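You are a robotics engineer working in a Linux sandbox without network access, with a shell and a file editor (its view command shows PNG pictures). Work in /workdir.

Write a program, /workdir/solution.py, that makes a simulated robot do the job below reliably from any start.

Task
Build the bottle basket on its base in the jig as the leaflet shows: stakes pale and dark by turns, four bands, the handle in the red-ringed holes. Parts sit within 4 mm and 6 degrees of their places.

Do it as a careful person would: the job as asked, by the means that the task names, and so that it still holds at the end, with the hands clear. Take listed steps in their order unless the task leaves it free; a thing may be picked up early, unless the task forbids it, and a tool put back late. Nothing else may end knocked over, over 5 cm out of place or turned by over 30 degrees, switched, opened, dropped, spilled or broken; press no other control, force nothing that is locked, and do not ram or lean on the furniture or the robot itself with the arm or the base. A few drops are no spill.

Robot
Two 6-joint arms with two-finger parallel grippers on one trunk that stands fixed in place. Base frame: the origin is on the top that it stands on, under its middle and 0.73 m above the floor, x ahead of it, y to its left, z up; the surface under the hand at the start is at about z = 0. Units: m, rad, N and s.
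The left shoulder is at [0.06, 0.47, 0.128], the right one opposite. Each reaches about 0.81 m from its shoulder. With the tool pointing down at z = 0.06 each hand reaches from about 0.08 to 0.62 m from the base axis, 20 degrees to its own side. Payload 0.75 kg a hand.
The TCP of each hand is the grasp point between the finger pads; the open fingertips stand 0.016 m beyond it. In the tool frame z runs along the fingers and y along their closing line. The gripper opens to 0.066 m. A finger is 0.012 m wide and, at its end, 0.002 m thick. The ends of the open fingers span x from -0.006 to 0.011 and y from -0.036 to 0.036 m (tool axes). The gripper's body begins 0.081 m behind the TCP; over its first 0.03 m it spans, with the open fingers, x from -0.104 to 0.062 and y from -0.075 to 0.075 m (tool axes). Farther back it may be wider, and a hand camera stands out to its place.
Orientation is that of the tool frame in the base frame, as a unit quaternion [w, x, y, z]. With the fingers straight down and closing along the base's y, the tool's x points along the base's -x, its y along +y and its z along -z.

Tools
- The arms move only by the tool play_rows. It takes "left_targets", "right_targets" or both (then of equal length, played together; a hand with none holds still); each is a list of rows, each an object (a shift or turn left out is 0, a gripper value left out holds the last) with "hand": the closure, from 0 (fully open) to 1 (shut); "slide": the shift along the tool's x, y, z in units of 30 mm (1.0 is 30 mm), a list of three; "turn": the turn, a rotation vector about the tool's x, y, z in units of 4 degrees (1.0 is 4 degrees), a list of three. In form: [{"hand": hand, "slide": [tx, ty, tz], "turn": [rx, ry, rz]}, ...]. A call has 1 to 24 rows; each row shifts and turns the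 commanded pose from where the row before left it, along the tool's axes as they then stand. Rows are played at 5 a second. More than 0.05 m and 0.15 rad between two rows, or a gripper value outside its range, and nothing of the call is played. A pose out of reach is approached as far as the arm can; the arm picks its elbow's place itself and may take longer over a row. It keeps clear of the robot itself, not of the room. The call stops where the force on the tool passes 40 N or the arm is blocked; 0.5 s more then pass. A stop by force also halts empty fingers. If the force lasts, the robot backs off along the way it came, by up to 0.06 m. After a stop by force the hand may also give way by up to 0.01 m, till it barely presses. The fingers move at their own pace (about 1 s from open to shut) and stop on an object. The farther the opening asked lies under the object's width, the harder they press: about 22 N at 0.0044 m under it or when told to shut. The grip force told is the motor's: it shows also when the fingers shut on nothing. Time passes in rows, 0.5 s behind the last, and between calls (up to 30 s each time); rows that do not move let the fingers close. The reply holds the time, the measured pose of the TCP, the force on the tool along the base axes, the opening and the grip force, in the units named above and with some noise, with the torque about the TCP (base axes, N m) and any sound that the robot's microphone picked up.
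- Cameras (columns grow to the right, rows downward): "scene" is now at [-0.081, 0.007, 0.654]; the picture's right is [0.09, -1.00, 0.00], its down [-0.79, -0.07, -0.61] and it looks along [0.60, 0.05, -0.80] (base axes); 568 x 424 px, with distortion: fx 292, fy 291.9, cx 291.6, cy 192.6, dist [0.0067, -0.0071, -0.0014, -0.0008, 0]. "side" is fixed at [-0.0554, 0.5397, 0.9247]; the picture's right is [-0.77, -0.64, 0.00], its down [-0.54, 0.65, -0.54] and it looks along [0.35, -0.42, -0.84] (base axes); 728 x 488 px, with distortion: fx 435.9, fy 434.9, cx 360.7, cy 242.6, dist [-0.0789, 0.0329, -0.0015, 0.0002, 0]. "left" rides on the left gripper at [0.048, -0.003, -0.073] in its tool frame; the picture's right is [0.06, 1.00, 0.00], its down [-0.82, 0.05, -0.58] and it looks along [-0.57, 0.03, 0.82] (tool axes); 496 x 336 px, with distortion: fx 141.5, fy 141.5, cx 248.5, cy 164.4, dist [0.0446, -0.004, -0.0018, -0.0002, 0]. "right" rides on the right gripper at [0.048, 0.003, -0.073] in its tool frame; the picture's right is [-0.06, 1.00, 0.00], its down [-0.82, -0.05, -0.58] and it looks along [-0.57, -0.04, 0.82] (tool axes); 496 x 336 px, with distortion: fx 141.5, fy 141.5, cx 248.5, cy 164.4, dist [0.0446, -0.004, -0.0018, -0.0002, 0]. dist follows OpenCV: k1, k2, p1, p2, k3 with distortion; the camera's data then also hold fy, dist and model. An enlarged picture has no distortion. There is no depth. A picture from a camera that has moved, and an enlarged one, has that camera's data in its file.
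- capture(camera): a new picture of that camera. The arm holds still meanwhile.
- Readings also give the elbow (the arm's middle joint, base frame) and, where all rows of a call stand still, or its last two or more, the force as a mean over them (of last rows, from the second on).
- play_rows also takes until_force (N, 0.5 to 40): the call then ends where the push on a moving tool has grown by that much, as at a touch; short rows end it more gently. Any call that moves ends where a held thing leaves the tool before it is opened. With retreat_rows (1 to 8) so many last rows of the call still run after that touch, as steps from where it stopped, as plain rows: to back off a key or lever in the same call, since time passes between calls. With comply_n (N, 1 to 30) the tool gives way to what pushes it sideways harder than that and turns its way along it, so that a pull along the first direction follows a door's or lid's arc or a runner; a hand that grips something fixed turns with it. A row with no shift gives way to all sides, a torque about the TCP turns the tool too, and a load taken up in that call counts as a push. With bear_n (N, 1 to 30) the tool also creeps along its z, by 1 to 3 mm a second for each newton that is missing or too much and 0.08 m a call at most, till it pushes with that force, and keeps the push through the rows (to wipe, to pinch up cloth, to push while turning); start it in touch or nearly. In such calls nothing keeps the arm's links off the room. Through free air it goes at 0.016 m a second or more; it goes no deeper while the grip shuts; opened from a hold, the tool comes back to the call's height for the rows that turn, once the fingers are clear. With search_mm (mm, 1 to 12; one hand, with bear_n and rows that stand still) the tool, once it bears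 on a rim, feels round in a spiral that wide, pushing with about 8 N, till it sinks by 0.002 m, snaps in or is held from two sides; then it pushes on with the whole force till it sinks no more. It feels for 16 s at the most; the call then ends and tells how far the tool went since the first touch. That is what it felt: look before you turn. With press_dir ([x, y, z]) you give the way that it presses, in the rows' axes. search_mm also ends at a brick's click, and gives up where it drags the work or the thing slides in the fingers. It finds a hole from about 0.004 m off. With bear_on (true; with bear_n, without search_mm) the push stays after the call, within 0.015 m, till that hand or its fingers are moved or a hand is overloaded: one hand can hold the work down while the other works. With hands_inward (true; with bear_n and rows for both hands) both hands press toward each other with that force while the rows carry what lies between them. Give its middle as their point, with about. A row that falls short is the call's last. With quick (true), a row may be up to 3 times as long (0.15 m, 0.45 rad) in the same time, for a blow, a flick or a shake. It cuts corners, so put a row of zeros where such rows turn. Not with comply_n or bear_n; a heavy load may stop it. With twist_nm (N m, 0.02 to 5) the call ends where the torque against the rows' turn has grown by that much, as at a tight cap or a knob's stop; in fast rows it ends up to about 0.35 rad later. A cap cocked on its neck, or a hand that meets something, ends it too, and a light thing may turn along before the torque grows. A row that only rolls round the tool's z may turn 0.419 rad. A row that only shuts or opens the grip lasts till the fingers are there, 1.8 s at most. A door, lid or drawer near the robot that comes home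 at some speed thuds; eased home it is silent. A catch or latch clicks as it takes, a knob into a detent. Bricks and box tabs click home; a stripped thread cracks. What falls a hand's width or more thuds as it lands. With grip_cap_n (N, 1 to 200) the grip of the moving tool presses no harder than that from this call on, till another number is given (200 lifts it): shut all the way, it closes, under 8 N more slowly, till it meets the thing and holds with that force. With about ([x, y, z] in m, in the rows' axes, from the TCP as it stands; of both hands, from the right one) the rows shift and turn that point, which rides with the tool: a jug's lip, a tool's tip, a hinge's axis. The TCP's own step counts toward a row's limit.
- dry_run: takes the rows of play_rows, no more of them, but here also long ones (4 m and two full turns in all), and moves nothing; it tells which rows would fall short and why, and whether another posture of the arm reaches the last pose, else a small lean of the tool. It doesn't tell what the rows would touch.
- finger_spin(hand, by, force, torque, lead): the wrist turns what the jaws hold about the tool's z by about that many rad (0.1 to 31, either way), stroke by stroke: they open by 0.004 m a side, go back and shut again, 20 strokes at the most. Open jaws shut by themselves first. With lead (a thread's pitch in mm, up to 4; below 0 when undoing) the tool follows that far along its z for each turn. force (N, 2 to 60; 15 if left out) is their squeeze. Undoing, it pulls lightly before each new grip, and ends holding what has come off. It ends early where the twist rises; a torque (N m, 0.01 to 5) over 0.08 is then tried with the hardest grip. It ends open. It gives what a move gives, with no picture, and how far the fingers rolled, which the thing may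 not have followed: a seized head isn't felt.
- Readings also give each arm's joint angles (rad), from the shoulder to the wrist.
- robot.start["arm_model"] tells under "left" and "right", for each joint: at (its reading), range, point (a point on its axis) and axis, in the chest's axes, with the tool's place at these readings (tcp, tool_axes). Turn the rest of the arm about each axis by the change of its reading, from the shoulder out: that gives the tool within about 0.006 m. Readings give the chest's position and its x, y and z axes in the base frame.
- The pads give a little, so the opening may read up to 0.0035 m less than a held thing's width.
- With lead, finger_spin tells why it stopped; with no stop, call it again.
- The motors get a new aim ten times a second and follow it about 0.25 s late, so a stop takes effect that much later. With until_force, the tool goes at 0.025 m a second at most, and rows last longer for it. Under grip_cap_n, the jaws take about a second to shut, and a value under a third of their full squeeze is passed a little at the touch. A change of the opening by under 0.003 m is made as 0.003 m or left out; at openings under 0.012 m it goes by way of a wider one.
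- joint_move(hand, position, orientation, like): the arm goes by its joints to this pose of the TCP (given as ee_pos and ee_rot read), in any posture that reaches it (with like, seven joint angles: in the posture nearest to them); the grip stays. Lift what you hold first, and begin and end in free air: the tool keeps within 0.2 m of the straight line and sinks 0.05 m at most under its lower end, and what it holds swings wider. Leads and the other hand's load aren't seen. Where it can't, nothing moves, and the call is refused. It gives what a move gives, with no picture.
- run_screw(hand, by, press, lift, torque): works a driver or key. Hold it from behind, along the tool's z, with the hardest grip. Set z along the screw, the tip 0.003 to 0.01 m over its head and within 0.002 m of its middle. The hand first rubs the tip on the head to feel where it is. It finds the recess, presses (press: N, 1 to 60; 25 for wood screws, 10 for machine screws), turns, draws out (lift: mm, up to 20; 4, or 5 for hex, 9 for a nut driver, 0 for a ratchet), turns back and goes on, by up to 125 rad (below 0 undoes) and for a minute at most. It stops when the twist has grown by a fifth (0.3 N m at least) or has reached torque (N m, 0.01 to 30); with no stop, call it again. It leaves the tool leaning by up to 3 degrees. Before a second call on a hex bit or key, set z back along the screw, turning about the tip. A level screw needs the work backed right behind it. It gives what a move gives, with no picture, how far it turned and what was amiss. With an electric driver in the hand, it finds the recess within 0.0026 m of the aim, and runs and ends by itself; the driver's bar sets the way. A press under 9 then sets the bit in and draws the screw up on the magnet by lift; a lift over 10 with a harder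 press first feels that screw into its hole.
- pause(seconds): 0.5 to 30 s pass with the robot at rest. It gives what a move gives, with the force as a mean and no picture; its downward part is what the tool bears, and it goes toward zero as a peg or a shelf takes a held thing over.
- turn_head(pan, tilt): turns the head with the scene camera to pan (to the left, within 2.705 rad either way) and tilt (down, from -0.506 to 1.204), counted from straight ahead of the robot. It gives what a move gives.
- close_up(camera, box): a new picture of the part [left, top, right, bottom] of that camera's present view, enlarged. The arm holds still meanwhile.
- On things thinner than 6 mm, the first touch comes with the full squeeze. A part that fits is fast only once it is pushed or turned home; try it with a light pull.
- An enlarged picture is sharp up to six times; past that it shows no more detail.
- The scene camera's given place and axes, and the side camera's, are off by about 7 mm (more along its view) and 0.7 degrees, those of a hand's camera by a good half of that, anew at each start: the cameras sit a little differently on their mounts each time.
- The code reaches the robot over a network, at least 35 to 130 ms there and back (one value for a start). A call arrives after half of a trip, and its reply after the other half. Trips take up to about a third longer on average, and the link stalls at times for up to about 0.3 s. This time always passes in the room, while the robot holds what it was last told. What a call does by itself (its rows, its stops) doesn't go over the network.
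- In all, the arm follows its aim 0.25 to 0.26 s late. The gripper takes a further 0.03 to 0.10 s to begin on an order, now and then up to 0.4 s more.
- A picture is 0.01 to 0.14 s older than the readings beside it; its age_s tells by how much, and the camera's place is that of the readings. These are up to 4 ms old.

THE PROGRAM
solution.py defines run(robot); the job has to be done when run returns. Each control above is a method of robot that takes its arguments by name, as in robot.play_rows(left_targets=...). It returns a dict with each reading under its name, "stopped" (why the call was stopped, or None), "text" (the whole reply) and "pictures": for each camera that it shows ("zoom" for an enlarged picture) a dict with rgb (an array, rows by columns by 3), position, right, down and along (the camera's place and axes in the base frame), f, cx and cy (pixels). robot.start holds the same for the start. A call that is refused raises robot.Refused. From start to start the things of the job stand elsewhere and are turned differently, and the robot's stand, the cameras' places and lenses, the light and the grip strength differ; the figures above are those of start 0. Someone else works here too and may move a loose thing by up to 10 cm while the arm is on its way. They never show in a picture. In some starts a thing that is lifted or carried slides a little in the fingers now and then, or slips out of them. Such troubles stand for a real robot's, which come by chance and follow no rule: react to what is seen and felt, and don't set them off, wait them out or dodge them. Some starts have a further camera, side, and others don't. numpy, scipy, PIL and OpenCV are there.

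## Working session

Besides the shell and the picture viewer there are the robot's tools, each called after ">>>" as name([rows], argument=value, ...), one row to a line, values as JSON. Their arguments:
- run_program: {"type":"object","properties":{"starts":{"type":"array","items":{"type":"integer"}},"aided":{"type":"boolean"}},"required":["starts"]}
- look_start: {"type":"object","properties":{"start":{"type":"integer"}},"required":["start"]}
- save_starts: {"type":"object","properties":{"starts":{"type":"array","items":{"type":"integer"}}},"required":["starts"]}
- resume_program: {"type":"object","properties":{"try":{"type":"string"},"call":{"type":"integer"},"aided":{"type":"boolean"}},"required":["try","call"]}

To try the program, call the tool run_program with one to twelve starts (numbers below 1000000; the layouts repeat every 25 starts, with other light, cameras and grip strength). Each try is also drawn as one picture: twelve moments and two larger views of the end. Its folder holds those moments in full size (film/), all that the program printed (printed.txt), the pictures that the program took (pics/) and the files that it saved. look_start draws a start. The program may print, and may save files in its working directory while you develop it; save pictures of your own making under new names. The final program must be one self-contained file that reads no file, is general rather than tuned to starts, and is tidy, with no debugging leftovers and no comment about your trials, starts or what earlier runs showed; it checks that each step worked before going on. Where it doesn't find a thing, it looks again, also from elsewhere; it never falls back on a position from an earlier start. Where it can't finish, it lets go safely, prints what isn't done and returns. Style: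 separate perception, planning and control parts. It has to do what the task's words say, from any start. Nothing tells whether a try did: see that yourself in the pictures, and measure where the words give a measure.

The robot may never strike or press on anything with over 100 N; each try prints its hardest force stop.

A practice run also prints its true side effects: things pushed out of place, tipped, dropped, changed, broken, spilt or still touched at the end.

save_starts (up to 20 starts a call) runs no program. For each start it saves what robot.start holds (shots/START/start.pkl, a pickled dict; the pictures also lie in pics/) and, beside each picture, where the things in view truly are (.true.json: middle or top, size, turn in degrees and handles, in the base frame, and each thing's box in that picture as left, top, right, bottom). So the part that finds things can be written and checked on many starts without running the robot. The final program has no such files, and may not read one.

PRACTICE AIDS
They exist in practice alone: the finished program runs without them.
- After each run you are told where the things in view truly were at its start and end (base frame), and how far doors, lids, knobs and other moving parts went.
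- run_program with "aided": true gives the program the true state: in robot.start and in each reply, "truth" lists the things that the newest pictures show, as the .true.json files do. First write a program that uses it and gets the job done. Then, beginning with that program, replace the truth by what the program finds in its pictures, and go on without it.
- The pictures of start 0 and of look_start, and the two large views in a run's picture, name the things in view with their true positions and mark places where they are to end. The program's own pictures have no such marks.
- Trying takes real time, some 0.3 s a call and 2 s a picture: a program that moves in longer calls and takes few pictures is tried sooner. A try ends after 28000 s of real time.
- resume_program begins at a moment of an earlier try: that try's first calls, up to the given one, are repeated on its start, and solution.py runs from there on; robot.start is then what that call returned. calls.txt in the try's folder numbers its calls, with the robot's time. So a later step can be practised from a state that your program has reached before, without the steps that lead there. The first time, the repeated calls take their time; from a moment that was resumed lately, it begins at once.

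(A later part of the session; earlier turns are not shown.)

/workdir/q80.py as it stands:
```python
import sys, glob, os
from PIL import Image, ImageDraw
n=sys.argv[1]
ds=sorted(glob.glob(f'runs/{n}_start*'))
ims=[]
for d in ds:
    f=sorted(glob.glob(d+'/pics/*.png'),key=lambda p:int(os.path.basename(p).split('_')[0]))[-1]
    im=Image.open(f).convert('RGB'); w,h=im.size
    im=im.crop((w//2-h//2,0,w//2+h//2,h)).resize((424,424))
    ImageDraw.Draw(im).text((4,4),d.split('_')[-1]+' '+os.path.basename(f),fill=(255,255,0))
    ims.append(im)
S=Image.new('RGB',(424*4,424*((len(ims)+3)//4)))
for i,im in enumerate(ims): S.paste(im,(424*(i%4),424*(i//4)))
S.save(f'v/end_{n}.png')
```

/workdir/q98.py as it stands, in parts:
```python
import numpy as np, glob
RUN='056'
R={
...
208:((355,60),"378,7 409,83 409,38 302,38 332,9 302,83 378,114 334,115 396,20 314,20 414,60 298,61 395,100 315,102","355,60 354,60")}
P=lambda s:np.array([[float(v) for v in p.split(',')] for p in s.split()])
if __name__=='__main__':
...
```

View /workdir/runs/056_start222/film.png

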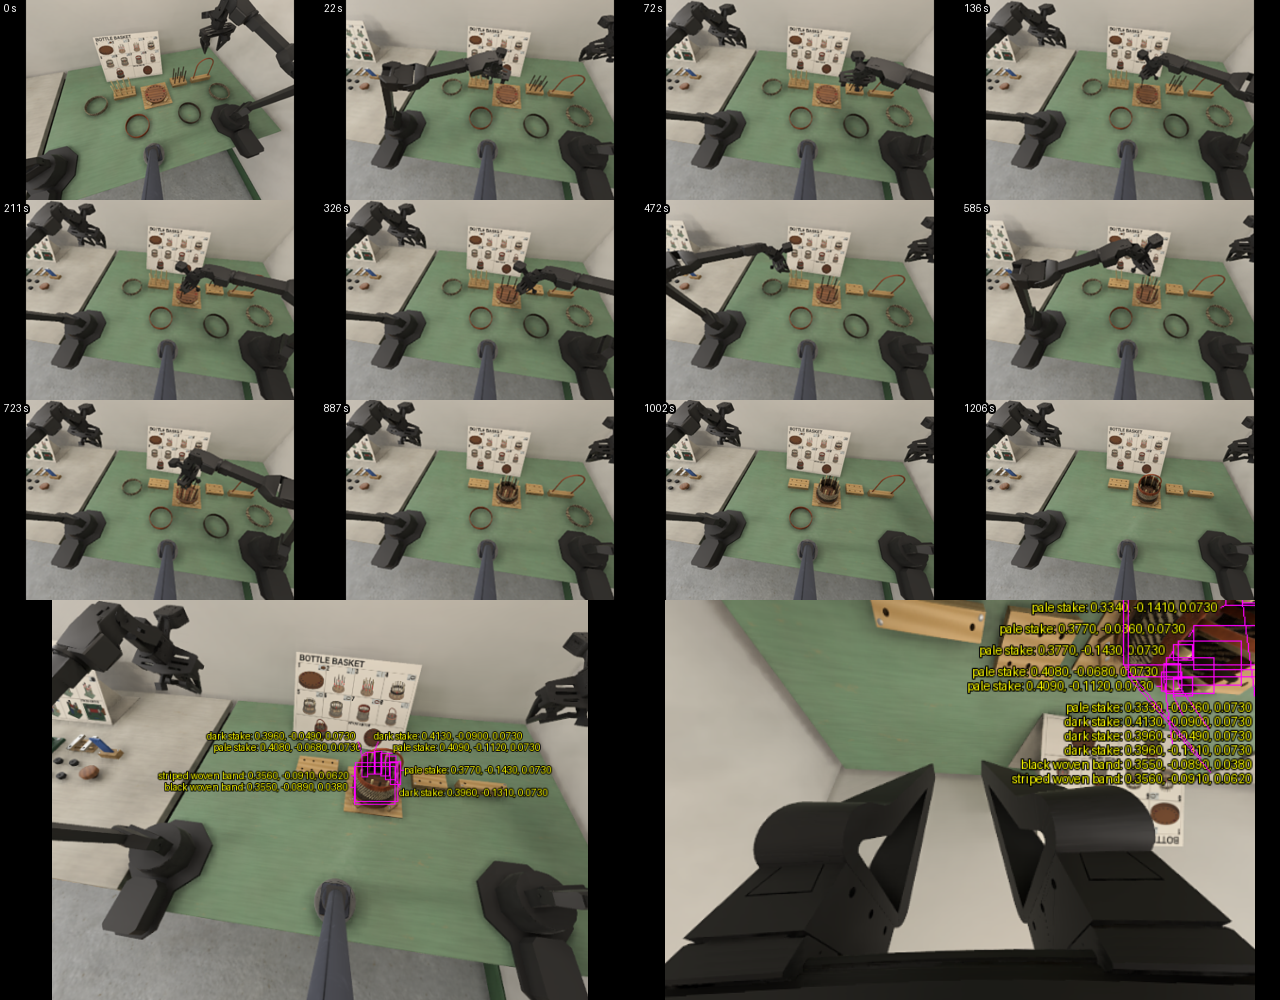

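>>> run_program(starts=[209,210,211,212,213,214,215,217,218,219,220,221])

```text
start 209: the program ran to its end; ended at 1084 s after 970 calls; force stops 0; side effects: none; picture: runs/057_start209/film.png
truly, at the start (base frame, m): pale stake middle [0.4, 0.311, 0.069], turned -90.0 degrees; pale stake middle [0.44, 0.311, 0.069], turned -90.0 degrees; pale stake middle [0.4, 0.277, 0.069], turned -90.0 degrees; pale stake middle [0.44, 0.277, 0.069], turned -90.0 degrees; pale stake middle [0.4, 0.243, 0.069], turned -90.0 degrees; pale stake middle [0.441, 0.242, 0.069], turned -90.0 degrees; pale stake middle [0.399, 0.208, 0.069], turned -90.0 degrees; pale stake middle [0.44, 0.209, 0.069], turned -90.0 degrees; dark stake middle [0.4, -0.091, 0.069], turned -90.0 degrees; dark stake middle [0.44, -0.091, 0.069], turned -90.0 degrees; dark stake middle [0.4, -0.125, 0.069], turned -90.0 degrees; dark stake middle [0.44, -0.125, 0.069], turned -90.0 degrees; dark stake middle [0.4, -0.159, 0.069], turned -90.0 degrees; dark stake middle [0.44, -0.159, 0.069], turned -90.0 degrees; black woven band middle [0.195, -0.128, 0.012], turned -166.0 degrees; striped woven band middle [0.29, 0.492, 0.012], turned -81.0 degrees
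truly, at the end (base frame, m): pale stake middle [0.377, 0.007, 0.073], turned -132.0 degrees; pale stake middle [0.408, 0.083, 0.073], turned -130.0 degrees; pale stake middle [0.409, 0.039, 0.073], turned -99.0 degrees; pale stake middle [0.301, 0.039, 0.073], turned -143.0 degrees; pale stake middle [0.332, 0.007, 0.073], turned -101.0 degrees; pale stake middle [0.301, 0.084, 0.073], turned -74.0 degrees; pale stake middle [0.377, 0.114, 0.073], turned -97.0 degrees; pale stake middle [0.333, 0.115, 0.073], turned -113.0 degrees; dark stake middle [0.396, 0.102, 0.073], turned -85.0 degrees; dark stake middle [0.314, 0.02, 0.073], turned -72.0 degrees; dark stake middle [0.314, 0.102, 0.073], turned -98.0 degrees; dark stake middle [0.297, 0.061, 0.073], turned -70.0 degrees; dark stake middle [0.413, 0.061, 0.073], turned -48.0 degrees; dark stake middle [0.396, 0.02, 0.073], turned -77.0 degrees; black woven band middle [0.355, 0.06, 0.038], turned 134.0 degrees; striped woven band middle [0.355, 0.061, 0.062], turned -15.0 degrees
The basket is built.

start 210: the program ran to its end; ended at 1022 s after 933 calls; force stops 0; side effects: none; picture: runs/057_start210/film.png
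truly, at the start (base frame, m): pale stake middle [0.4, 0.311, 0.069], turned -90.0 degrees; pale stake middle [0.44, 0.311, 0.069], turned -90.0 degrees; pale stake middle [0.4, 0.277, 0.069], turned -90.0 degrees; pale stake middle [0.44, 0.277, 0.069], turned -90.0 degrees; pale stake middle [0.4, 0.243, 0.069], turned -90.0 degrees; pale stake middle [0.441, 0.242, 0.069], turned -90.0 degrees; pale stake middle [0.399, 0.208, 0.069], turned -90.0 degrees; pale stake middle [0.44, 0.209, 0.069], turned -90.0 degrees; dark stake middle [0.4, -0.091, 0.069], turned -90.0 degrees; dark stake middle [0.44, -0.091, 0.069], turned -90.0 degrees; dark stake middle [0.4, -0.125, 0.069], turned -90.0 degrees; dark stake middle [0.44, -0.125, 0.069], turned -90.0 degrees; dark stake middle [0.4, -0.159, 0.069], turned -90.0 degrees; dark stake middle [0.44, -0.159, 0.069], turned -90.0 degrees; black woven band middle [0.211, -0.111, 0.012], turned -167.0 degrees; striped woven band middle [0.245, 0.444, 0.012], turned -147.0 degrees
truly, at the end (base frame, m): pale stake middle [0.377, 0.006, 0.073], turned -93.0 degrees; pale stake middle [0.409, 0.083, 0.073], turned -131.0 degrees; pale stake middle [0.409, 0.038, 0.073], turned -75.0 degrees; pale stake middle [0.302, 0.038, 0.073], turned -144.0 degrees; pale stake middle [0.333, 0.007, 0.073], turned -84.0 degrees; pale stake middle [0.301, 0.082, 0.073], turned -97.0 degrees; pale stake middle [0.377, 0.114, 0.073], turned -95.0 degrees; pale stake middle [0.333, 0.114, 0.073], turned -107.0 degrees; dark stake middle [0.396, 0.101, 0.073], turned -95.0 degrees; dark stake middle [0.314, 0.019, 0.073], turned -72.0 degrees; dark stake middle [0.314, 0.101, 0.073], turned -98.0 degrees; dark stake middle [0.297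, 0.06, 0.073], turned -68.0 degrees; dark stake middle [0.413, 0.06, 0.073], turned -48.0 degrees; dark stake middle [0.396, 0.019, 0.073], turned -77.0 degrees; black woven band middle [0.354, 0.059, 0.038], turned 136.0 degrees; striped woven band middle [0.356, 0.06, 0.062], turned -69.0 degrees
The basket is built.

start 211: the program ran to its end; ended at 985 s after 880 calls; force stops 0; side effects: none; picture: runs/057_start211/film.png
truly, at the start (base frame, m): pale stake middle [0.4, 0.311, 0.069], turned -90.0 degrees; pale stake middle [0.44, 0.311, 0.069], turned -90.0 degrees; pale stake middle [0.4, 0.277, 0.069], turned -90.0 degrees; pale stake middle [0.44, 0.277, 0.069], turned -90.0 degrees; pale stake middle [0.4, 0.243, 0.069], turned -90.0 degrees; pale stake middle [0.441, 0.242, 0.069], turned -90.0 degrees; pale stake middle [0.399, 0.208, 0.069], turned -90.0 degrees; pale stake middle [0.44, 0.209, 0.069], turned -90.0 degrees; dark stake middle [0.4, -0.091, 0.069], turned -90.0 degrees; dark stake middle [0.44, -0.091, 0.069], turned -90.0 degrees; dark stake middle [0.4, -0.125, 0.069], turned -90.0 degrees; dark stake middle [0.44, -0.125, 0.069], turned -90.0 degrees; dark stake middle [0.4, -0.159, 0.069], turned -90.0 degrees; dark stake middle [0.44, -0.159, 0.069], turned -90.0 degrees; black woven band middle [0.157, -0.08, 0.012], turned 19.0 degrees; striped woven band middle [0.341, 0.499, 0.012], turned -11.0 degrees
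truly, at the end (base frame, m): pale stake middle [0.376, 0.009, 0.073], turned -110.0 degrees; pale stake middle [0.409, 0.083, 0.073], turned -130.0 degrees; pale stake middle [0.409, 0.038, 0.073], turned -97.0 degrees; pale stake middle [0.301, 0.04, 0.073], turned -141.0 degrees; pale stake middle [0.333, 0.007, 0.073], turned -106.0 degrees; pale stake middle [0.302, 0.082, 0.073], turned -90.0 degrees; pale stake middle [0.377, 0.114, 0.073], turned -97.0 degrees; pale stake middle [0.333, 0.114, 0.073], turned -110.0 degrees; dark stake middle [0.395, 0.099, 0.073], turned -84.0 degrees; dark stake middle [0.315, 0.02, 0.073], turned -72.0 degrees; dark stake middle [0.314, 0.101, 0.073], turned -70.0 degrees; dark stake middle [0.297, 0.058, 0.073], turned -70.0 degrees; dark stake middle [0.413, 0.06, 0.073], turned -50.0 degrees; dark stake middle [0.396, 0.019, 0.073], turned -77.0 degrees; black woven band middle [0.355, 0.059, 0.038], turned -51.0 degrees; striped woven band middle [0.356, 0.061, 0.062], turned 2.0 degrees
The basket is built.

start 212: the program ran to its end; ended at 1160 s after 1036 calls; force stops 0; side effects: none; picture: runs/057_start212/film.png
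truly, at the start (base frame, m): pale stake middle [0.4, 0.311, 0.069], turned -90.0 degrees; pale stake middle [0.44, 0.311, 0.069], turned -90.0 degrees; pale stake middle [0.4, 0.277, 0.069], turned -90.0 degrees; pale stake middle [0.44, 0.277, 0.069], turned -90.0 degrees; pale stake middle [0.4, 0.243, 0.069], turned -90.0 degrees; pale stake middle [0.441, 0.242, 0.069], turned -90.0 degrees; pale stake middle [0.399, 0.208, 0.069], turned -90.0 degrees; pale stake middle [0.44, 0.209, 0.069], turned -90.0 degrees; dark stake middle [0.4, -0.091, 0.069], turned -90.0 degrees; dark stake middle [0.44, -0.091, 0.069], turned -90.0 degrees; dark stake middle [0.4, -0.125, 0.069], turned -90.0 degrees; dark stake middle [0.44, -0.125, 0.069], turned -90.0 degrees; dark stake middle [0.4, -0.159, 0.069], turned -90.0 degrees; dark stake middle [0.44, -0.159, 0.069], turned -90.0 degrees; black woven band middle [0.148, -0.061, 0.012], turned -113.0 degrees; striped woven band middle [0.354, 0.453, 0.012], turned 150.0 degrees
truly, at the end (base frame, m): pale stake middle [0.377, 0.007, 0.073], turned -121.0 degrees; pale stake middle [0.409, 0.082, 0.073], turned -130.0 degrees; pale stake middle [0.408, 0.038, 0.073], turned -90.0 degrees; pale stake middle [0.301, 0.04, 0.073], turned -144.0 degrees; pale stake middle [0.333, 0.006, 0.073], turned -105.0 degrees; pale stake middle [0.302, 0.082, 0.073], turned -91.0 degrees; pale stake middle [0.377, 0.113, 0.073], turned -93.0 degrees; pale stake middle [0.333, 0.114, 0.073], turned -112.0 degrees; dark stake middle [0.396, 0.101, 0.073], turned -62.0 degrees; dark stake middle [0.314, 0.019, 0.073], turned -70.0 degrees; dark stake middle [0.314, 0.101, 0.073], turned -65.0 degrees; dark stake middle [0.297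, 0.06, 0.073], turned -71.0 degrees; dark stake middle [0.413, 0.06, 0.073], turned -48.0 degrees; dark stake middle [0.396, 0.019, 0.073], turned -76.0 degrees; black woven band middle [0.355, 0.06, 0.038], turned 23.0 degrees; striped woven band middle [0.356, 0.059, 0.062], turned 151.0 degrees
Trying again, because the black band was not gripped.
The basket is built.

start 213: the program ran to its end; ended at 945 s after 855 calls; force stops 0; side effects: none; picture: runs/057_start213/film.png
truly, at the start (base frame, m): pale stake middle [0.4, 0.311, 0.069], turned -90.0 degrees; pale stake middle [0.44, 0.311, 0.069], turned -90.0 degrees; pale stake middle [0.4, 0.277, 0.069], turned -90.0 degrees; pale stake middle [0.44, 0.277, 0.069], turned -90.0 degrees; pale stake middle [0.4, 0.243, 0.069], turned -90.0 degrees; pale stake middle [0.441, 0.242, 0.069], turned -90.0 degrees; pale stake middle [0.399, 0.208, 0.069], turned -90.0 degrees; pale stake middle [0.44, 0.209, 0.069], turned -90.0 degrees; dark stake middle [0.4, -0.091, 0.069], turned -90.0 degrees; dark stake middle [0.44, -0.091, 0.069], turned -90.0 degrees; dark stake middle [0.4, -0.125, 0.069], turned -90.0 degrees; dark stake middle [0.44, -0.125, 0.069], turned -90.0 degrees; dark stake middle [0.4, -0.159, 0.069], turned -90.0 degrees; dark stake middle [0.44, -0.159, 0.069], turned -90.0 degrees; black woven band middle [0.16, -0.016, 0.012], turned -105.0 degrees; striped woven band middle [0.355, 0.505, 0.012], turned -113.0 degrees
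truly, at the end (base frame, m): pale stake middle [0.377, 0.006, 0.073], turned -129.0 degrees; pale stake middle [0.409, 0.082, 0.073], turned -130.0 degrees; pale stake middle [0.409, 0.038, 0.073], turned -94.0 degrees; pale stake middle [0.301, 0.038, 0.073], turned -143.0 degrees; pale stake middle [0.333, 0.006, 0.073], turned -104.0 degrees; pale stake middle [0.302, 0.082, 0.073], turned -79.0 degrees; pale stake middle [0.377, 0.114, 0.073], turned -96.0 degrees; pale stake middle [0.333, 0.114, 0.073], turned -107.0 degrees; dark stake middle [0.396, 0.019, 0.073], turned -81.0 degrees; dark stake middle [0.314, 0.019, 0.073], turned -72.0 degrees; dark stake middle [0.413, 0.06, 0.073], turned -99.0 degrees; dark stake middle [0.297, 0.06, 0.073], turned -70.0 degrees; dark stake middle [0.396, 0.101, 0.073], turned -44.0 degrees; dark stake middle [0.314, 0.101, 0.073], turned -69.0 degrees; black woven band middle [0.353, 0.059, 0.038], turned -156.0 degrees; striped woven band middle [0.355, 0.061, 0.062], turned -122.0 degrees
The basket is built.

start 214: the program ran to its end; ended at 956 s after 856 calls; force stops 0; side effects: none; picture: runs/057_start214/film.png
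truly, at the start (base frame, m): pale stake middle [0.4, 0.311, 0.069], turned -90.0 degrees; pale stake middle [0.44, 0.311, 0.069], turned -90.0 degrees; pale stake middle [0.4, 0.277, 0.069], turned -90.0 degrees; pale stake middle [0.44, 0.277, 0.069], turned -90.0 degrees; pale stake middle [0.4, 0.243, 0.069], turned -90.0 degrees; pale stake middle [0.441, 0.242, 0.069], turned -90.0 degrees; pale stake middle [0.399, 0.208, 0.069], turned -90.0 degrees; pale stake middle [0.44, 0.209, 0.069], turned -90.0 degrees; dark stake middle [0.4, -0.091, 0.069], turned -90.0 degrees; dark stake middle [0.44, -0.091, 0.069], turned -90.0 degrees; dark stake middle [0.4, -0.125, 0.069], turned -90.0 degrees; dark stake middle [0.44, -0.125, 0.069], turned -90.0 degrees; dark stake middle [0.4, -0.159, 0.069], turned -90.0 degrees; dark stake middle [0.44, -0.159, 0.069], turned -90.0 degrees; black woven band middle [0.172, -0.058, 0.012], turned -87.0 degrees; striped woven band middle [0.347, 0.506, 0.012], turned 52.0 degrees
truly, at the end (base frame, m): pale stake middle [0.377, 0.007, 0.073], turned -131.0 degrees; pale stake middle [0.409, 0.082, 0.073], turned -129.0 degrees; pale stake middle [0.409, 0.038, 0.073], turned -95.0 degrees; pale stake middle [0.301, 0.038, 0.073], turned -170.0 degrees; pale stake middle [0.333, 0.007, 0.073], turned -65.0 degrees; pale stake middle [0.301, 0.082, 0.073], turned -91.0 degrees; pale stake middle [0.377, 0.114, 0.073], turned -94.0 degrees; pale stake middle [0.333, 0.114, 0.073], turned -106.0 degrees; dark stake middle [0.396, 0.019, 0.073], turned -81.0 degrees; dark stake middle [0.314, 0.019, 0.073], turned -73.0 degrees; dark stake middle [0.413, 0.06, 0.073], turned -109.0 degrees; dark stake middle [0.297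, 0.06, 0.073], turned -68.0 degrees; dark stake middle [0.396, 0.101, 0.073], turned -42.0 degrees; dark stake middle [0.314, 0.101, 0.073], turned -67.0 degrees; black woven band middle [0.354, 0.059, 0.038], turned -153.0 degrees; striped woven band middle [0.356, 0.059, 0.062], turned 43.0 degrees
The basket is built.

start 215: the program ran to its end; ended at 1007 s after 902 calls; force stops 0; side effects: none; picture: runs/057_start215/film.png
truly, at the start (base frame, m): pale stake middle [0.4, 0.311, 0.069], turned -90.0 degrees; pale stake middle [0.44, 0.311, 0.069], turned -90.0 degrees; pale stake middle [0.4, 0.277, 0.069], turned -90.0 degrees; pale stake middle [0.44, 0.277, 0.069], turned -90.0 degrees; pale stake middle [0.4, 0.243, 0.069], turned -90.0 degrees; pale stake middle [0.441, 0.242, 0.069], turned -90.0 degrees; pale stake middle [0.399, 0.208, 0.069], turned -90.0 degrees; pale stake middle [0.44, 0.209, 0.069], turned -90.0 degrees; dark stake middle [0.4, -0.091, 0.069], turned -90.0 degrees; dark stake middle [0.44, -0.091, 0.069], turned -90.0 degrees; dark stake middle [0.4, -0.125, 0.069], turned -90.0 degrees; dark stake middle [0.44, -0.125, 0.069], turned -90.0 degrees; dark stake middle [0.4, -0.159, 0.069], turned -90.0 degrees; dark stake middle [0.44, -0.159, 0.069], turned -90.0 degrees; black woven band middle [0.158, -0.097, 0.012], turned -60.0 degrees; striped woven band middle [0.288, 0.449, 0.012], turned -13.0 degrees
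truly, at the end (base frame, m): pale stake middle [0.377, 0.006, 0.073], turned -127.0 degrees; pale stake middle [0.409, 0.082, 0.073], turned -130.0 degrees; pale stake middle [0.408, 0.038, 0.073], turned -97.0 degrees; pale stake middle [0.301, 0.038, 0.073], turned -146.0 degrees; pale stake middle [0.333, 0.007, 0.073], turned -89.0 degrees; pale stake middle [0.301, 0.082, 0.073], turned -98.0 degrees; pale stake middle [0.377, 0.113, 0.073], turned -95.0 degrees; pale stake middle [0.333, 0.114, 0.073], turned -101.0 degrees; dark stake middle [0.397, 0.022, 0.073], turned -90.0 degrees; dark stake middle [0.314, 0.019, 0.073], turned -73.0 degrees; dark stake middle [0.413, 0.06, 0.073], turned -105.0 degrees; dark stake middle [0.297, 0.06, 0.073], turned -71.0 degrees; dark stake middle [0.396, 0.101, 0.073], turned -42.0 degrees; dark stake middle [0.314, 0.102, 0.073], turned -67.0 degrees; black woven band middle [0.355, 0.059, 0.038], turned -127.0 degrees; striped woven band middle [0.355, 0.061, 0.062], turned 58.0 degrees
The basket is built.

start 217: the program ran to its end; ended at 1059 s after 962 calls; force stops 0; side effects: none; picture: runs/057_start217/film.png
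truly, at the start (base frame, m): pale stake middle [0.4, 0.311, 0.069], turned -90.0 degrees; pale stake middle [0.44, 0.311, 0.069], turned -90.0 degrees; pale stake middle [0.4, 0.277, 0.069], turned -90.0 degrees; pale stake middle [0.44, 0.277, 0.069], turned -90.0 degrees; pale stake middle [0.4, 0.243, 0.069], turned -90.0 degrees; pale stake middle [0.441, 0.242, 0.069], turned -90.0 degrees; pale stake middle [0.399, 0.208, 0.069], turned -90.0 degrees; pale stake middle [0.44, 0.209, 0.069], turned -90.0 degrees; dark stake middle [0.4, -0.091, 0.069], turned -90.0 degrees; dark stake middle [0.44, -0.091, 0.069], turned -90.0 degrees; dark stake middle [0.4, -0.125, 0.069], turned -90.0 degrees; dark stake middle [0.44, -0.125, 0.069], turned -90.0 degrees; dark stake middle [0.4, -0.159, 0.069], turned -90.0 degrees; dark stake middle [0.44, -0.159, 0.069], turned -90.0 degrees; black woven band middle [0.176, -0.115, 0.012], turned -160.0 degrees; striped woven band middle [0.35, 0.423, 0.012], turned -174.0 degrees
truly, at the end (base frame, m): pale stake middle [0.377, 0.006, 0.073], turned -128.0 degrees; pale stake middle [0.409, 0.082, 0.073], turned -128.0 degrees; pale stake middle [0.409, 0.038, 0.073], turned -98.0 degrees; pale stake middle [0.302, 0.038, 0.073], turned -143.0 degrees; pale stake middle [0.333, 0.006, 0.073], turned -104.0 degrees; pale stake middle [0.302, 0.082, 0.073], turned -93.0 degrees; pale stake middle [0.377, 0.114, 0.073], turned -96.0 degrees; pale stake middle [0.333, 0.114, 0.073], turned -115.0 degrees; dark stake middle [0.396, 0.019, 0.073], turned -82.0 degrees; dark stake middle [0.314, 0.019, 0.073], turned -73.0 degrees; dark stake middle [0.413, 0.06, 0.073], turned -105.0 degrees; dark stake middle [0.297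, 0.06, 0.073], turned -70.0 degrees; dark stake middle [0.396, 0.101, 0.073], turned -45.0 degrees; dark stake middle [0.314, 0.101, 0.073], turned -68.0 degrees; black woven band middle [0.356, 0.059, 0.038], turned 137.0 degrees; striped woven band middle [0.356, 0.06, 0.062], turned -167.0 degrees
The basket is built.

start 218: the program ran to its end; ended at 1293 s after 1102 calls; force stops 0; side effects: none; picture: runs/057_start218/film.png
truly, at the start (base frame, m): pale stake middle [0.4, 0.261, 0.069], turned -90.0 degrees; pale stake middle [0.44, 0.261, 0.069], turned -90.0 degrees; pale stake middle [0.4, 0.227, 0.069], turned -90.0 degrees; pale stake middle [0.44, 0.227, 0.069], turned -90.0 degrees; pale stake middle [0.4, 0.193, 0.069], turned -90.0 degrees; pale stake middle [0.441, 0.192, 0.069], turned -90.0 degrees; pale stake middle [0.399, 0.158, 0.069], turned -90.0 degrees; pale stake middle [0.44, 0.159, 0.069], turned -90.0 degrees; dark stake middle [0.4, -0.141, 0.069], turned -90.0 degrees; dark stake middle [0.44, -0.141, 0.069], turned -90.0 degrees; dark stake middle [0.4, -0.175, 0.069], turned -90.0 degrees; dark stake middle [0.44, -0.175, 0.069], turned -90.0 degrees; dark stake middle [0.4, -0.209, 0.069], turned -90.0 degrees; dark stake middle [0.44, -0.209, 0.069], turned -90.0 degrees; black woven band middle [0.154, -0.133, 0.012], turned -62.0 degrees; striped woven band middle [0.242, 0.359, 0.012], turned -94.0 degrees
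truly, at the end (base frame, m): pale stake middle [0.377, -0.043, 0.073], turned -104.0 degrees; pale stake middle [0.333, -0.043, 0.073], turned -110.0 degrees; pale stake middle [0.409, -0.012, 0.073], turned -137.0 degrees; pale stake middle [0.303, -0.011, 0.073], turned -136.0 degrees; pale stake middle [0.409, 0.032, 0.073], turned -104.0 degrees; pale stake middle [0.302, 0.032, 0.073], turned -81.0 degrees; pale stake middle [0.377, 0.061, 0.073], turned -98.0 degrees; pale stake middle [0.333, 0.062, 0.073], turned -102.0 degrees; dark stake middle [0.396, -0.031, 0.073], turned -83.0 degrees; dark stake middle [0.314, -0.031, 0.073], turned -74.0 degrees; dark stake middle [0.413, 0.01, 0.073], turned -82.0 degrees; dark stake middle [0.299, 0.011, 0.073], turned -71.0 degrees; dark stake middle [0.396, 0.051, 0.073], turned -47.0 degrees; dark stake middle [0.315, 0.051, 0.073], turned -70.0 degrees; black woven band middle [0.355, 0.009, 0.038], turned -135.0 degrees; striped woven band middle [0.355, 0.009, 0.062], turned 0.0 degrees
The basket is built.

start 219: the program ran to its end; ended at 1015 s after 927 calls; force stops 0; side effects: none; picture: runs/057_start219/film.png
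truly, at the start (base frame, m): pale stake middle [0.4, 0.261, 0.069], turned -90.0 degrees; pale stake middle [0.44, 0.261, 0.069], turned -90.0 degrees; pale stake middle [0.4, 0.227, 0.069], turned -90.0 degrees; pale stake middle [0.44, 0.227, 0.069], turned -90.0 degrees; pale stake middle [0.4, 0.193, 0.069], turned -90.0 degrees; pale stake middle [0.441, 0.192, 0.069], turned -90.0 degrees; pale stake middle [0.399, 0.158, 0.069], turned -90.0 degrees; pale stake middle [0.44, 0.159, 0.069], turned -90.0 degrees; dark stake middle [0.4, -0.141, 0.069], turned -90.0 degrees; dark stake middle [0.44, -0.141, 0.069], turned -90.0 degrees; dark stake middle [0.4, -0.175, 0.069], turned -90.0 degrees; dark stake middle [0.44, -0.175, 0.069], turned -90.0 degrees; dark stake middle [0.4, -0.209, 0.069], turned -90.0 degrees; dark stake middle [0.44, -0.209, 0.069], turned -90.0 degrees; black woven band middle [0.118, -0.158, 0.012], turned -134.0 degrees; striped woven band middle [0.353, 0.418, 0.012], turned 88.0 degrees
truly, at the end (base frame, m): pale stake middle [0.377, -0.043, 0.073], turned -98.0 degrees; pale stake middle [0.333, -0.044, 0.073], turned -86.0 degrees; pale stake middle [0.409, -0.012, 0.073], turned -139.0 degrees; pale stake middle [0.302, -0.012, 0.073], turned -127.0 degrees; pale stake middle [0.409, 0.032, 0.073], turned -100.0 degrees; pale stake middle [0.302, 0.032, 0.073], turned -72.0 degrees; pale stake middle [0.377, 0.064, 0.073], turned -99.0 degrees; pale stake middle [0.333, 0.064, 0.073], turned -103.0 degrees; dark stake middle [0.396, -0.03, 0.073], turned -84.0 degrees; dark stake middle [0.314, -0.031, 0.073], turned -75.0 degrees; dark stake middle [0.413, 0.01, 0.073], turned -111.0 degrees; dark stake middle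 [0.297, 0.01, 0.073], turned -72.0 degrees; dark stake middle [0.396, 0.051, 0.073], turned -47.0 degrees; dark stake middle [0.314, 0.051, 0.073], turned -70.0 degrees; black woven band middle [0.354, 0.011, 0.038], turned 148.0 degrees; striped woven band middle [0.356, 0.012, 0.062], turned 97.0 degrees
The basket is built.

start 220: the program ran to its end; ended at 978 s after 890 calls; force stops 0; side effects: none; picture: runs/057_start220/film.png
truly, at the start (base frame, m): pale stake middle [0.4, 0.211, 0.069], turned -90.0 degrees; pale stake middle [0.44, 0.211, 0.069], turned -90.0 degrees; pale stake middle [0.4, 0.177, 0.069], turned -90.0 degrees; pale stake middle [0.44, 0.177, 0.069], turned -90.0 degrees; pale stake middle [0.4, 0.143, 0.069], turned -90.0 degrees; pale stake middle [0.441, 0.142, 0.069], turned -90.0 degrees; pale stake middle [0.399, 0.108, 0.069], turned -90.0 degrees; pale stake middle [0.44, 0.109, 0.069], turned -90.0 degrees; dark stake middle [0.4, -0.191, 0.069], turned -90.0 degrees; dark stake middle [0.44, -0.191, 0.069], turned -90.0 degrees; dark stake middle [0.4, -0.225, 0.069], turned -90.0 degrees; dark stake middle [0.44, -0.225, 0.069], turned -90.0 degrees; dark stake middle [0.4, -0.259, 0.069], turned -90.0 degrees; dark stake middle [0.44, -0.259, 0.069], turned -90.0 degrees; black woven band middle [0.144, -0.124, 0.012], turned -63.0 degrees; striped woven band middle [0.409, 0.376, 0.012], turned 73.0 degrees
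truly, at the end (base frame, m): pale stake middle [0.377, -0.093, 0.073], turned -99.0 degrees; pale stake middle [0.333, -0.093, 0.073], turned -79.0 degrees; pale stake middle [0.409, -0.062, 0.073], turned -79.0 degrees; pale stake middle [0.302, -0.062, 0.073], turned -120.0 degrees; pale stake middle [0.408, -0.018, 0.073], turned -101.0 degrees; pale stake middle [0.302, -0.018, 0.073], turned -78.0 degrees; pale stake middle [0.377, 0.014, 0.073], turned -98.0 degrees; pale stake middle [0.333, 0.014, 0.073], turned -108.0 degrees; dark stake middle [0.396, -0.081, 0.073], turned -84.0 degrees; dark stake middle [0.314, -0.081, 0.073], turned -76.0 degrees; dark stake middle [0.413, -0.04, 0.073], turned -105.0 degrees; dark stake middle [0.299, -0.038, 0.073], turned -69.0 degrees; dark stake middle [0.395, 0.001, 0.073], turned -110.0 degrees; dark stake middle [0.314, 0.001, 0.073], turned -71.0 degrees; black woven band middle [0.356, -0.041, 0.038], turned -130.0 degrees; striped woven band middle [0.353, -0.041, 0.062], turned 86.0 degrees
The basket is built.

start 221: the program ran to its end; ended at 1027 s after 911 calls; force stops 0; side effects: none; picture: runs/057_start221/film.png
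truly, at the start (base frame, m): pale stake middle [0.35, 0.311, 0.069], turned -90.0 degrees; pale stake middle [0.39, 0.311, 0.069], turned -90.0 degrees; pale stake middle [0.35, 0.277, 0.069], turned -90.0 degrees; pale stake middle [0.39, 0.277, 0.069], turned -90.0 degrees; pale stake middle [0.35, 0.243, 0.069], turned -90.0 degrees; pale stake middle [0.391, 0.242, 0.069], turned -90.0 degrees; pale stake middle [0.349, 0.208, 0.069], turned -90.0 degrees; pale stake middle [0.39, 0.209, 0.069], turned -90.0 degrees; dark stake middle [0.35, -0.091, 0.069], turned -90.0 degrees; dark stake middle [0.39, -0.091, 0.069], turned -90.0 degrees; dark stake middle [0.35, -0.125, 0.069], turned -90.0 degrees; dark stake middle [0.39, -0.125, 0.069], turned -90.0 degrees; dark stake middle [0.35, -0.159, 0.069], turned -90.0 degrees; dark stake middle [0.39, -0.159, 0.069], turned -90.0 degrees; black woven band middle [0.188, -0.121, 0.012], turned 89.0 degrees; striped woven band middle [0.294, 0.449, 0.012], turned -16.0 degrees
truly, at the end (base frame, m): pale stake middle [0.328, 0.007, 0.073], turned -117.0 degrees; pale stake middle [0.283, 0.007, 0.073], turned -106.0 degrees; pale stake middle [0.359, 0.038, 0.073], turned -171.0 degrees; pale stake middle [0.252, 0.038, 0.073], turned -143.0 degrees; pale stake middle [0.359, 0.083, 0.073], turned -69.0 degrees; pale stake middle [0.252, 0.083, 0.073], turned -60.0 degrees; pale stake middle [0.325, 0.114, 0.073], turned -97.0 degrees; pale stake middle [0.283, 0.114, 0.073], turned -104.0 degrees; dark stake middle [0.247, 0.06, 0.073], turned -65.0 degrees; dark stake middle [0.265, 0.019, 0.073], turned -67.0 degrees; dark stake middle [0.361, 0.061, 0.073], turned -73.0 degrees; dark stake middle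 [0.347, 0.02, 0.073], turned -76.0 degrees; dark stake middle [0.346, 0.102, 0.073], turned -41.0 degrees; dark stake middle [0.264, 0.102, 0.073], turned -64.0 degrees; black woven band middle [0.305, 0.06, 0.038], turned -26.0 degrees; striped woven band middle [0.305, 0.06, 0.062], turned 55.0 degrees
The basket is built.
```

```bash
cd /workdir && cp q98.py old/q98_056.py && python3 - <<'E'
s=open('q98.py').read()
a=s.index("RUN='056'"); b=s.index("P=lambda")
new='''RUN='057'
R={
209:((355,60.5),"377,7 408,83 409,39 301,39 332,7 301,84 377,114 333,115 396,102 314,20 314,102 297,61 413,61 396,20","355,60 355,61"),
210:((355,60),"377,6 409,83 409,38 302,38 333,7 301,82 377,114 333,114 396,101 314,19 314,101 297,60 413,60 396,19","354,59 356,60"),
211:((355,60),"376,9 409,83 409,38 301,40 333,7 302,82 377,114 333,114 395,99 315,20 314,101 297,58 413,60 396,19","355,59 356,61"),
212:((355,60),"377,7 409,82 408,38 301,40 333,6 302,82 377,113 333,114 396,101 314,19 314,101 297,60 413,60 396,19","355,60 356,59"),
213:((355,60),"377,6 409,82 409,38 301,38 333,6 302,82 377,114 333,114 396,19 314,19 413,60 297,60 396,101 314,101","353,59 355,61"),
214:((355,60),"377,7 409,82 409,38 301,38 333,7 301,82 377,114 333,114 396,19 314,19 413,60 297,60 396,101 314,101","354,59 356,59"),
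215:((355,60),"377,6 409,82 408,38 301,38 333,7 301,82 377,113 333,114 397,22 314,19 413,60 297,60 396,101 314,102","355,59 355,61"),
217:((355,60),"377,6 409,82 409,38 302,38 333,6 302,82 377,114 333,114 396,19 314,19 413,60 297,60 396,101 314,101","356,59 356,60"),
218:((355,10),"377,-43 333,-43 409,-12 303,-11 409,32 302,32 377,61 333,62 396,-31 314,-31 413,10 299,11 396,51 315,51","355,9 355,9"),
219:((355,10),"377,-43 333,-44 409,-12 302,-12 409,32 302,32 377,64 333,64 396,-30 314,-31 413,10 297,10 396,51 314,51","354,11 356,12"),
220:((355,-40),"377,-93 333,-93 409,-62 302,-62 408,-18 302,-18 377,14 333,14 396,-81 314,-81 413,-40 299,-38 395,1 314,1","356,-41 353,-41"),
221:((305,60.5),"328,7 283,7 359,38 252,38 359,83 252,83 325,114 283,114 247,60 265,19 361,61 347,20 346,102 264,102","305,60 305,60")}
'''
open('q98.py','w').write(s[:a]+new+s[b:])
E
python3 q98.py; python3 q99.py; python3 q80.py 057; md5sum solution.py runs/057_start221/solution.py
```

```text
209 by turns True stake max 1.4 mm (1.4 deg) bands [0.5 0.5]
210 by turns True stake max 0.9 mm (0.9 deg) bands [1.4 1. ]
211 by turns True stake max 2.8 mm (3.0 deg) bands [1.  1.4]
212 by turns True stake max 2.2 mm (2.3 deg) bands [0.  1.4]
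213 by turns True stake max 0.6 mm (0.6 deg) bands [2.2 1. ]
214 by turns True stake max 0.6 mm (0.6 deg) bands [1.4 1.4]
215 by turns True stake max 3.2 mm (3.3 deg) bands [1. 1.]
217 by turns True stake max 0.6 mm (0.6 deg) bands [1.4 1. ]
218 by turns True stake max 2.6 mm (2.7 deg) bands [1. 1.]
219 by turns True stake max 1.0 mm (1.1 deg) bands [1.4 2.2]
220 by turns True stake max 2.8 mm (2.9 deg) bands [1.4 2.2]
221 by turns True stake max 2.2 mm (2.3 deg) bands [0.5 0.5]
209 crown off [-0.2 0.6 -0.0] = 0.7 mm, 0.2 deg | top band off 0.5 mm score 0.60
210 crown off [0.6 2.0 -0.1] = 2.1 mm, 0.6 deg | top band off 0.8 mm score 0.60
211 crown off [0.1 -3.7 -0.1] = 3.7 mm, 1.1 deg | top band off 1.7 mm score 0.60
212 crown off [0.3 0.6 -0.1] = 0.6 mm, 0.2 deg | top band off 1.0 mm score 0.60
213 crown off [0.1 -3.4 -0.1] = 3.4 mm, 1.0 deg | top band off 0.6 mm score 0.59
214 crown off [-0.0 -3.7 -0.1] = 3.7 mm, 1.1 deg | top band off 1.8 mm score 0.60
215 crown off [0.0 -0.7 -0.2] = 0.8 mm, 0.2 deg | top band off 0.2 mm score 0.62
217 crown off [0.3 2.2 -0.1] = 2.2 mm, 0.7 deg | top band off 2.4 mm score 0.63
218 crown off [0.2 -1.5 -0.0] = 1.5 mm, 0.4 deg | top band off 1.6 mm score 0.65
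219 crown off [-0.0 2.0 0.0] = 2.0 mm, 0.6 deg | top band off 2.1 mm score 0.63
220 crown off [0.4 -3.7 -0.0] = 3.7 mm, 1.1 deg | top band off 1.1 mm score 0.64
221 crown off [0.0 1.0 -0.0] = 1.0 mm, 0.3 deg | top band off 2.7 mm score 0.62
46e1b43b27a47a9d8ec5b20afb0ef374  solution.py
46e1b43b27a47a9d8ec5b20afb0ef374  runs/057_start221/solution.py
```

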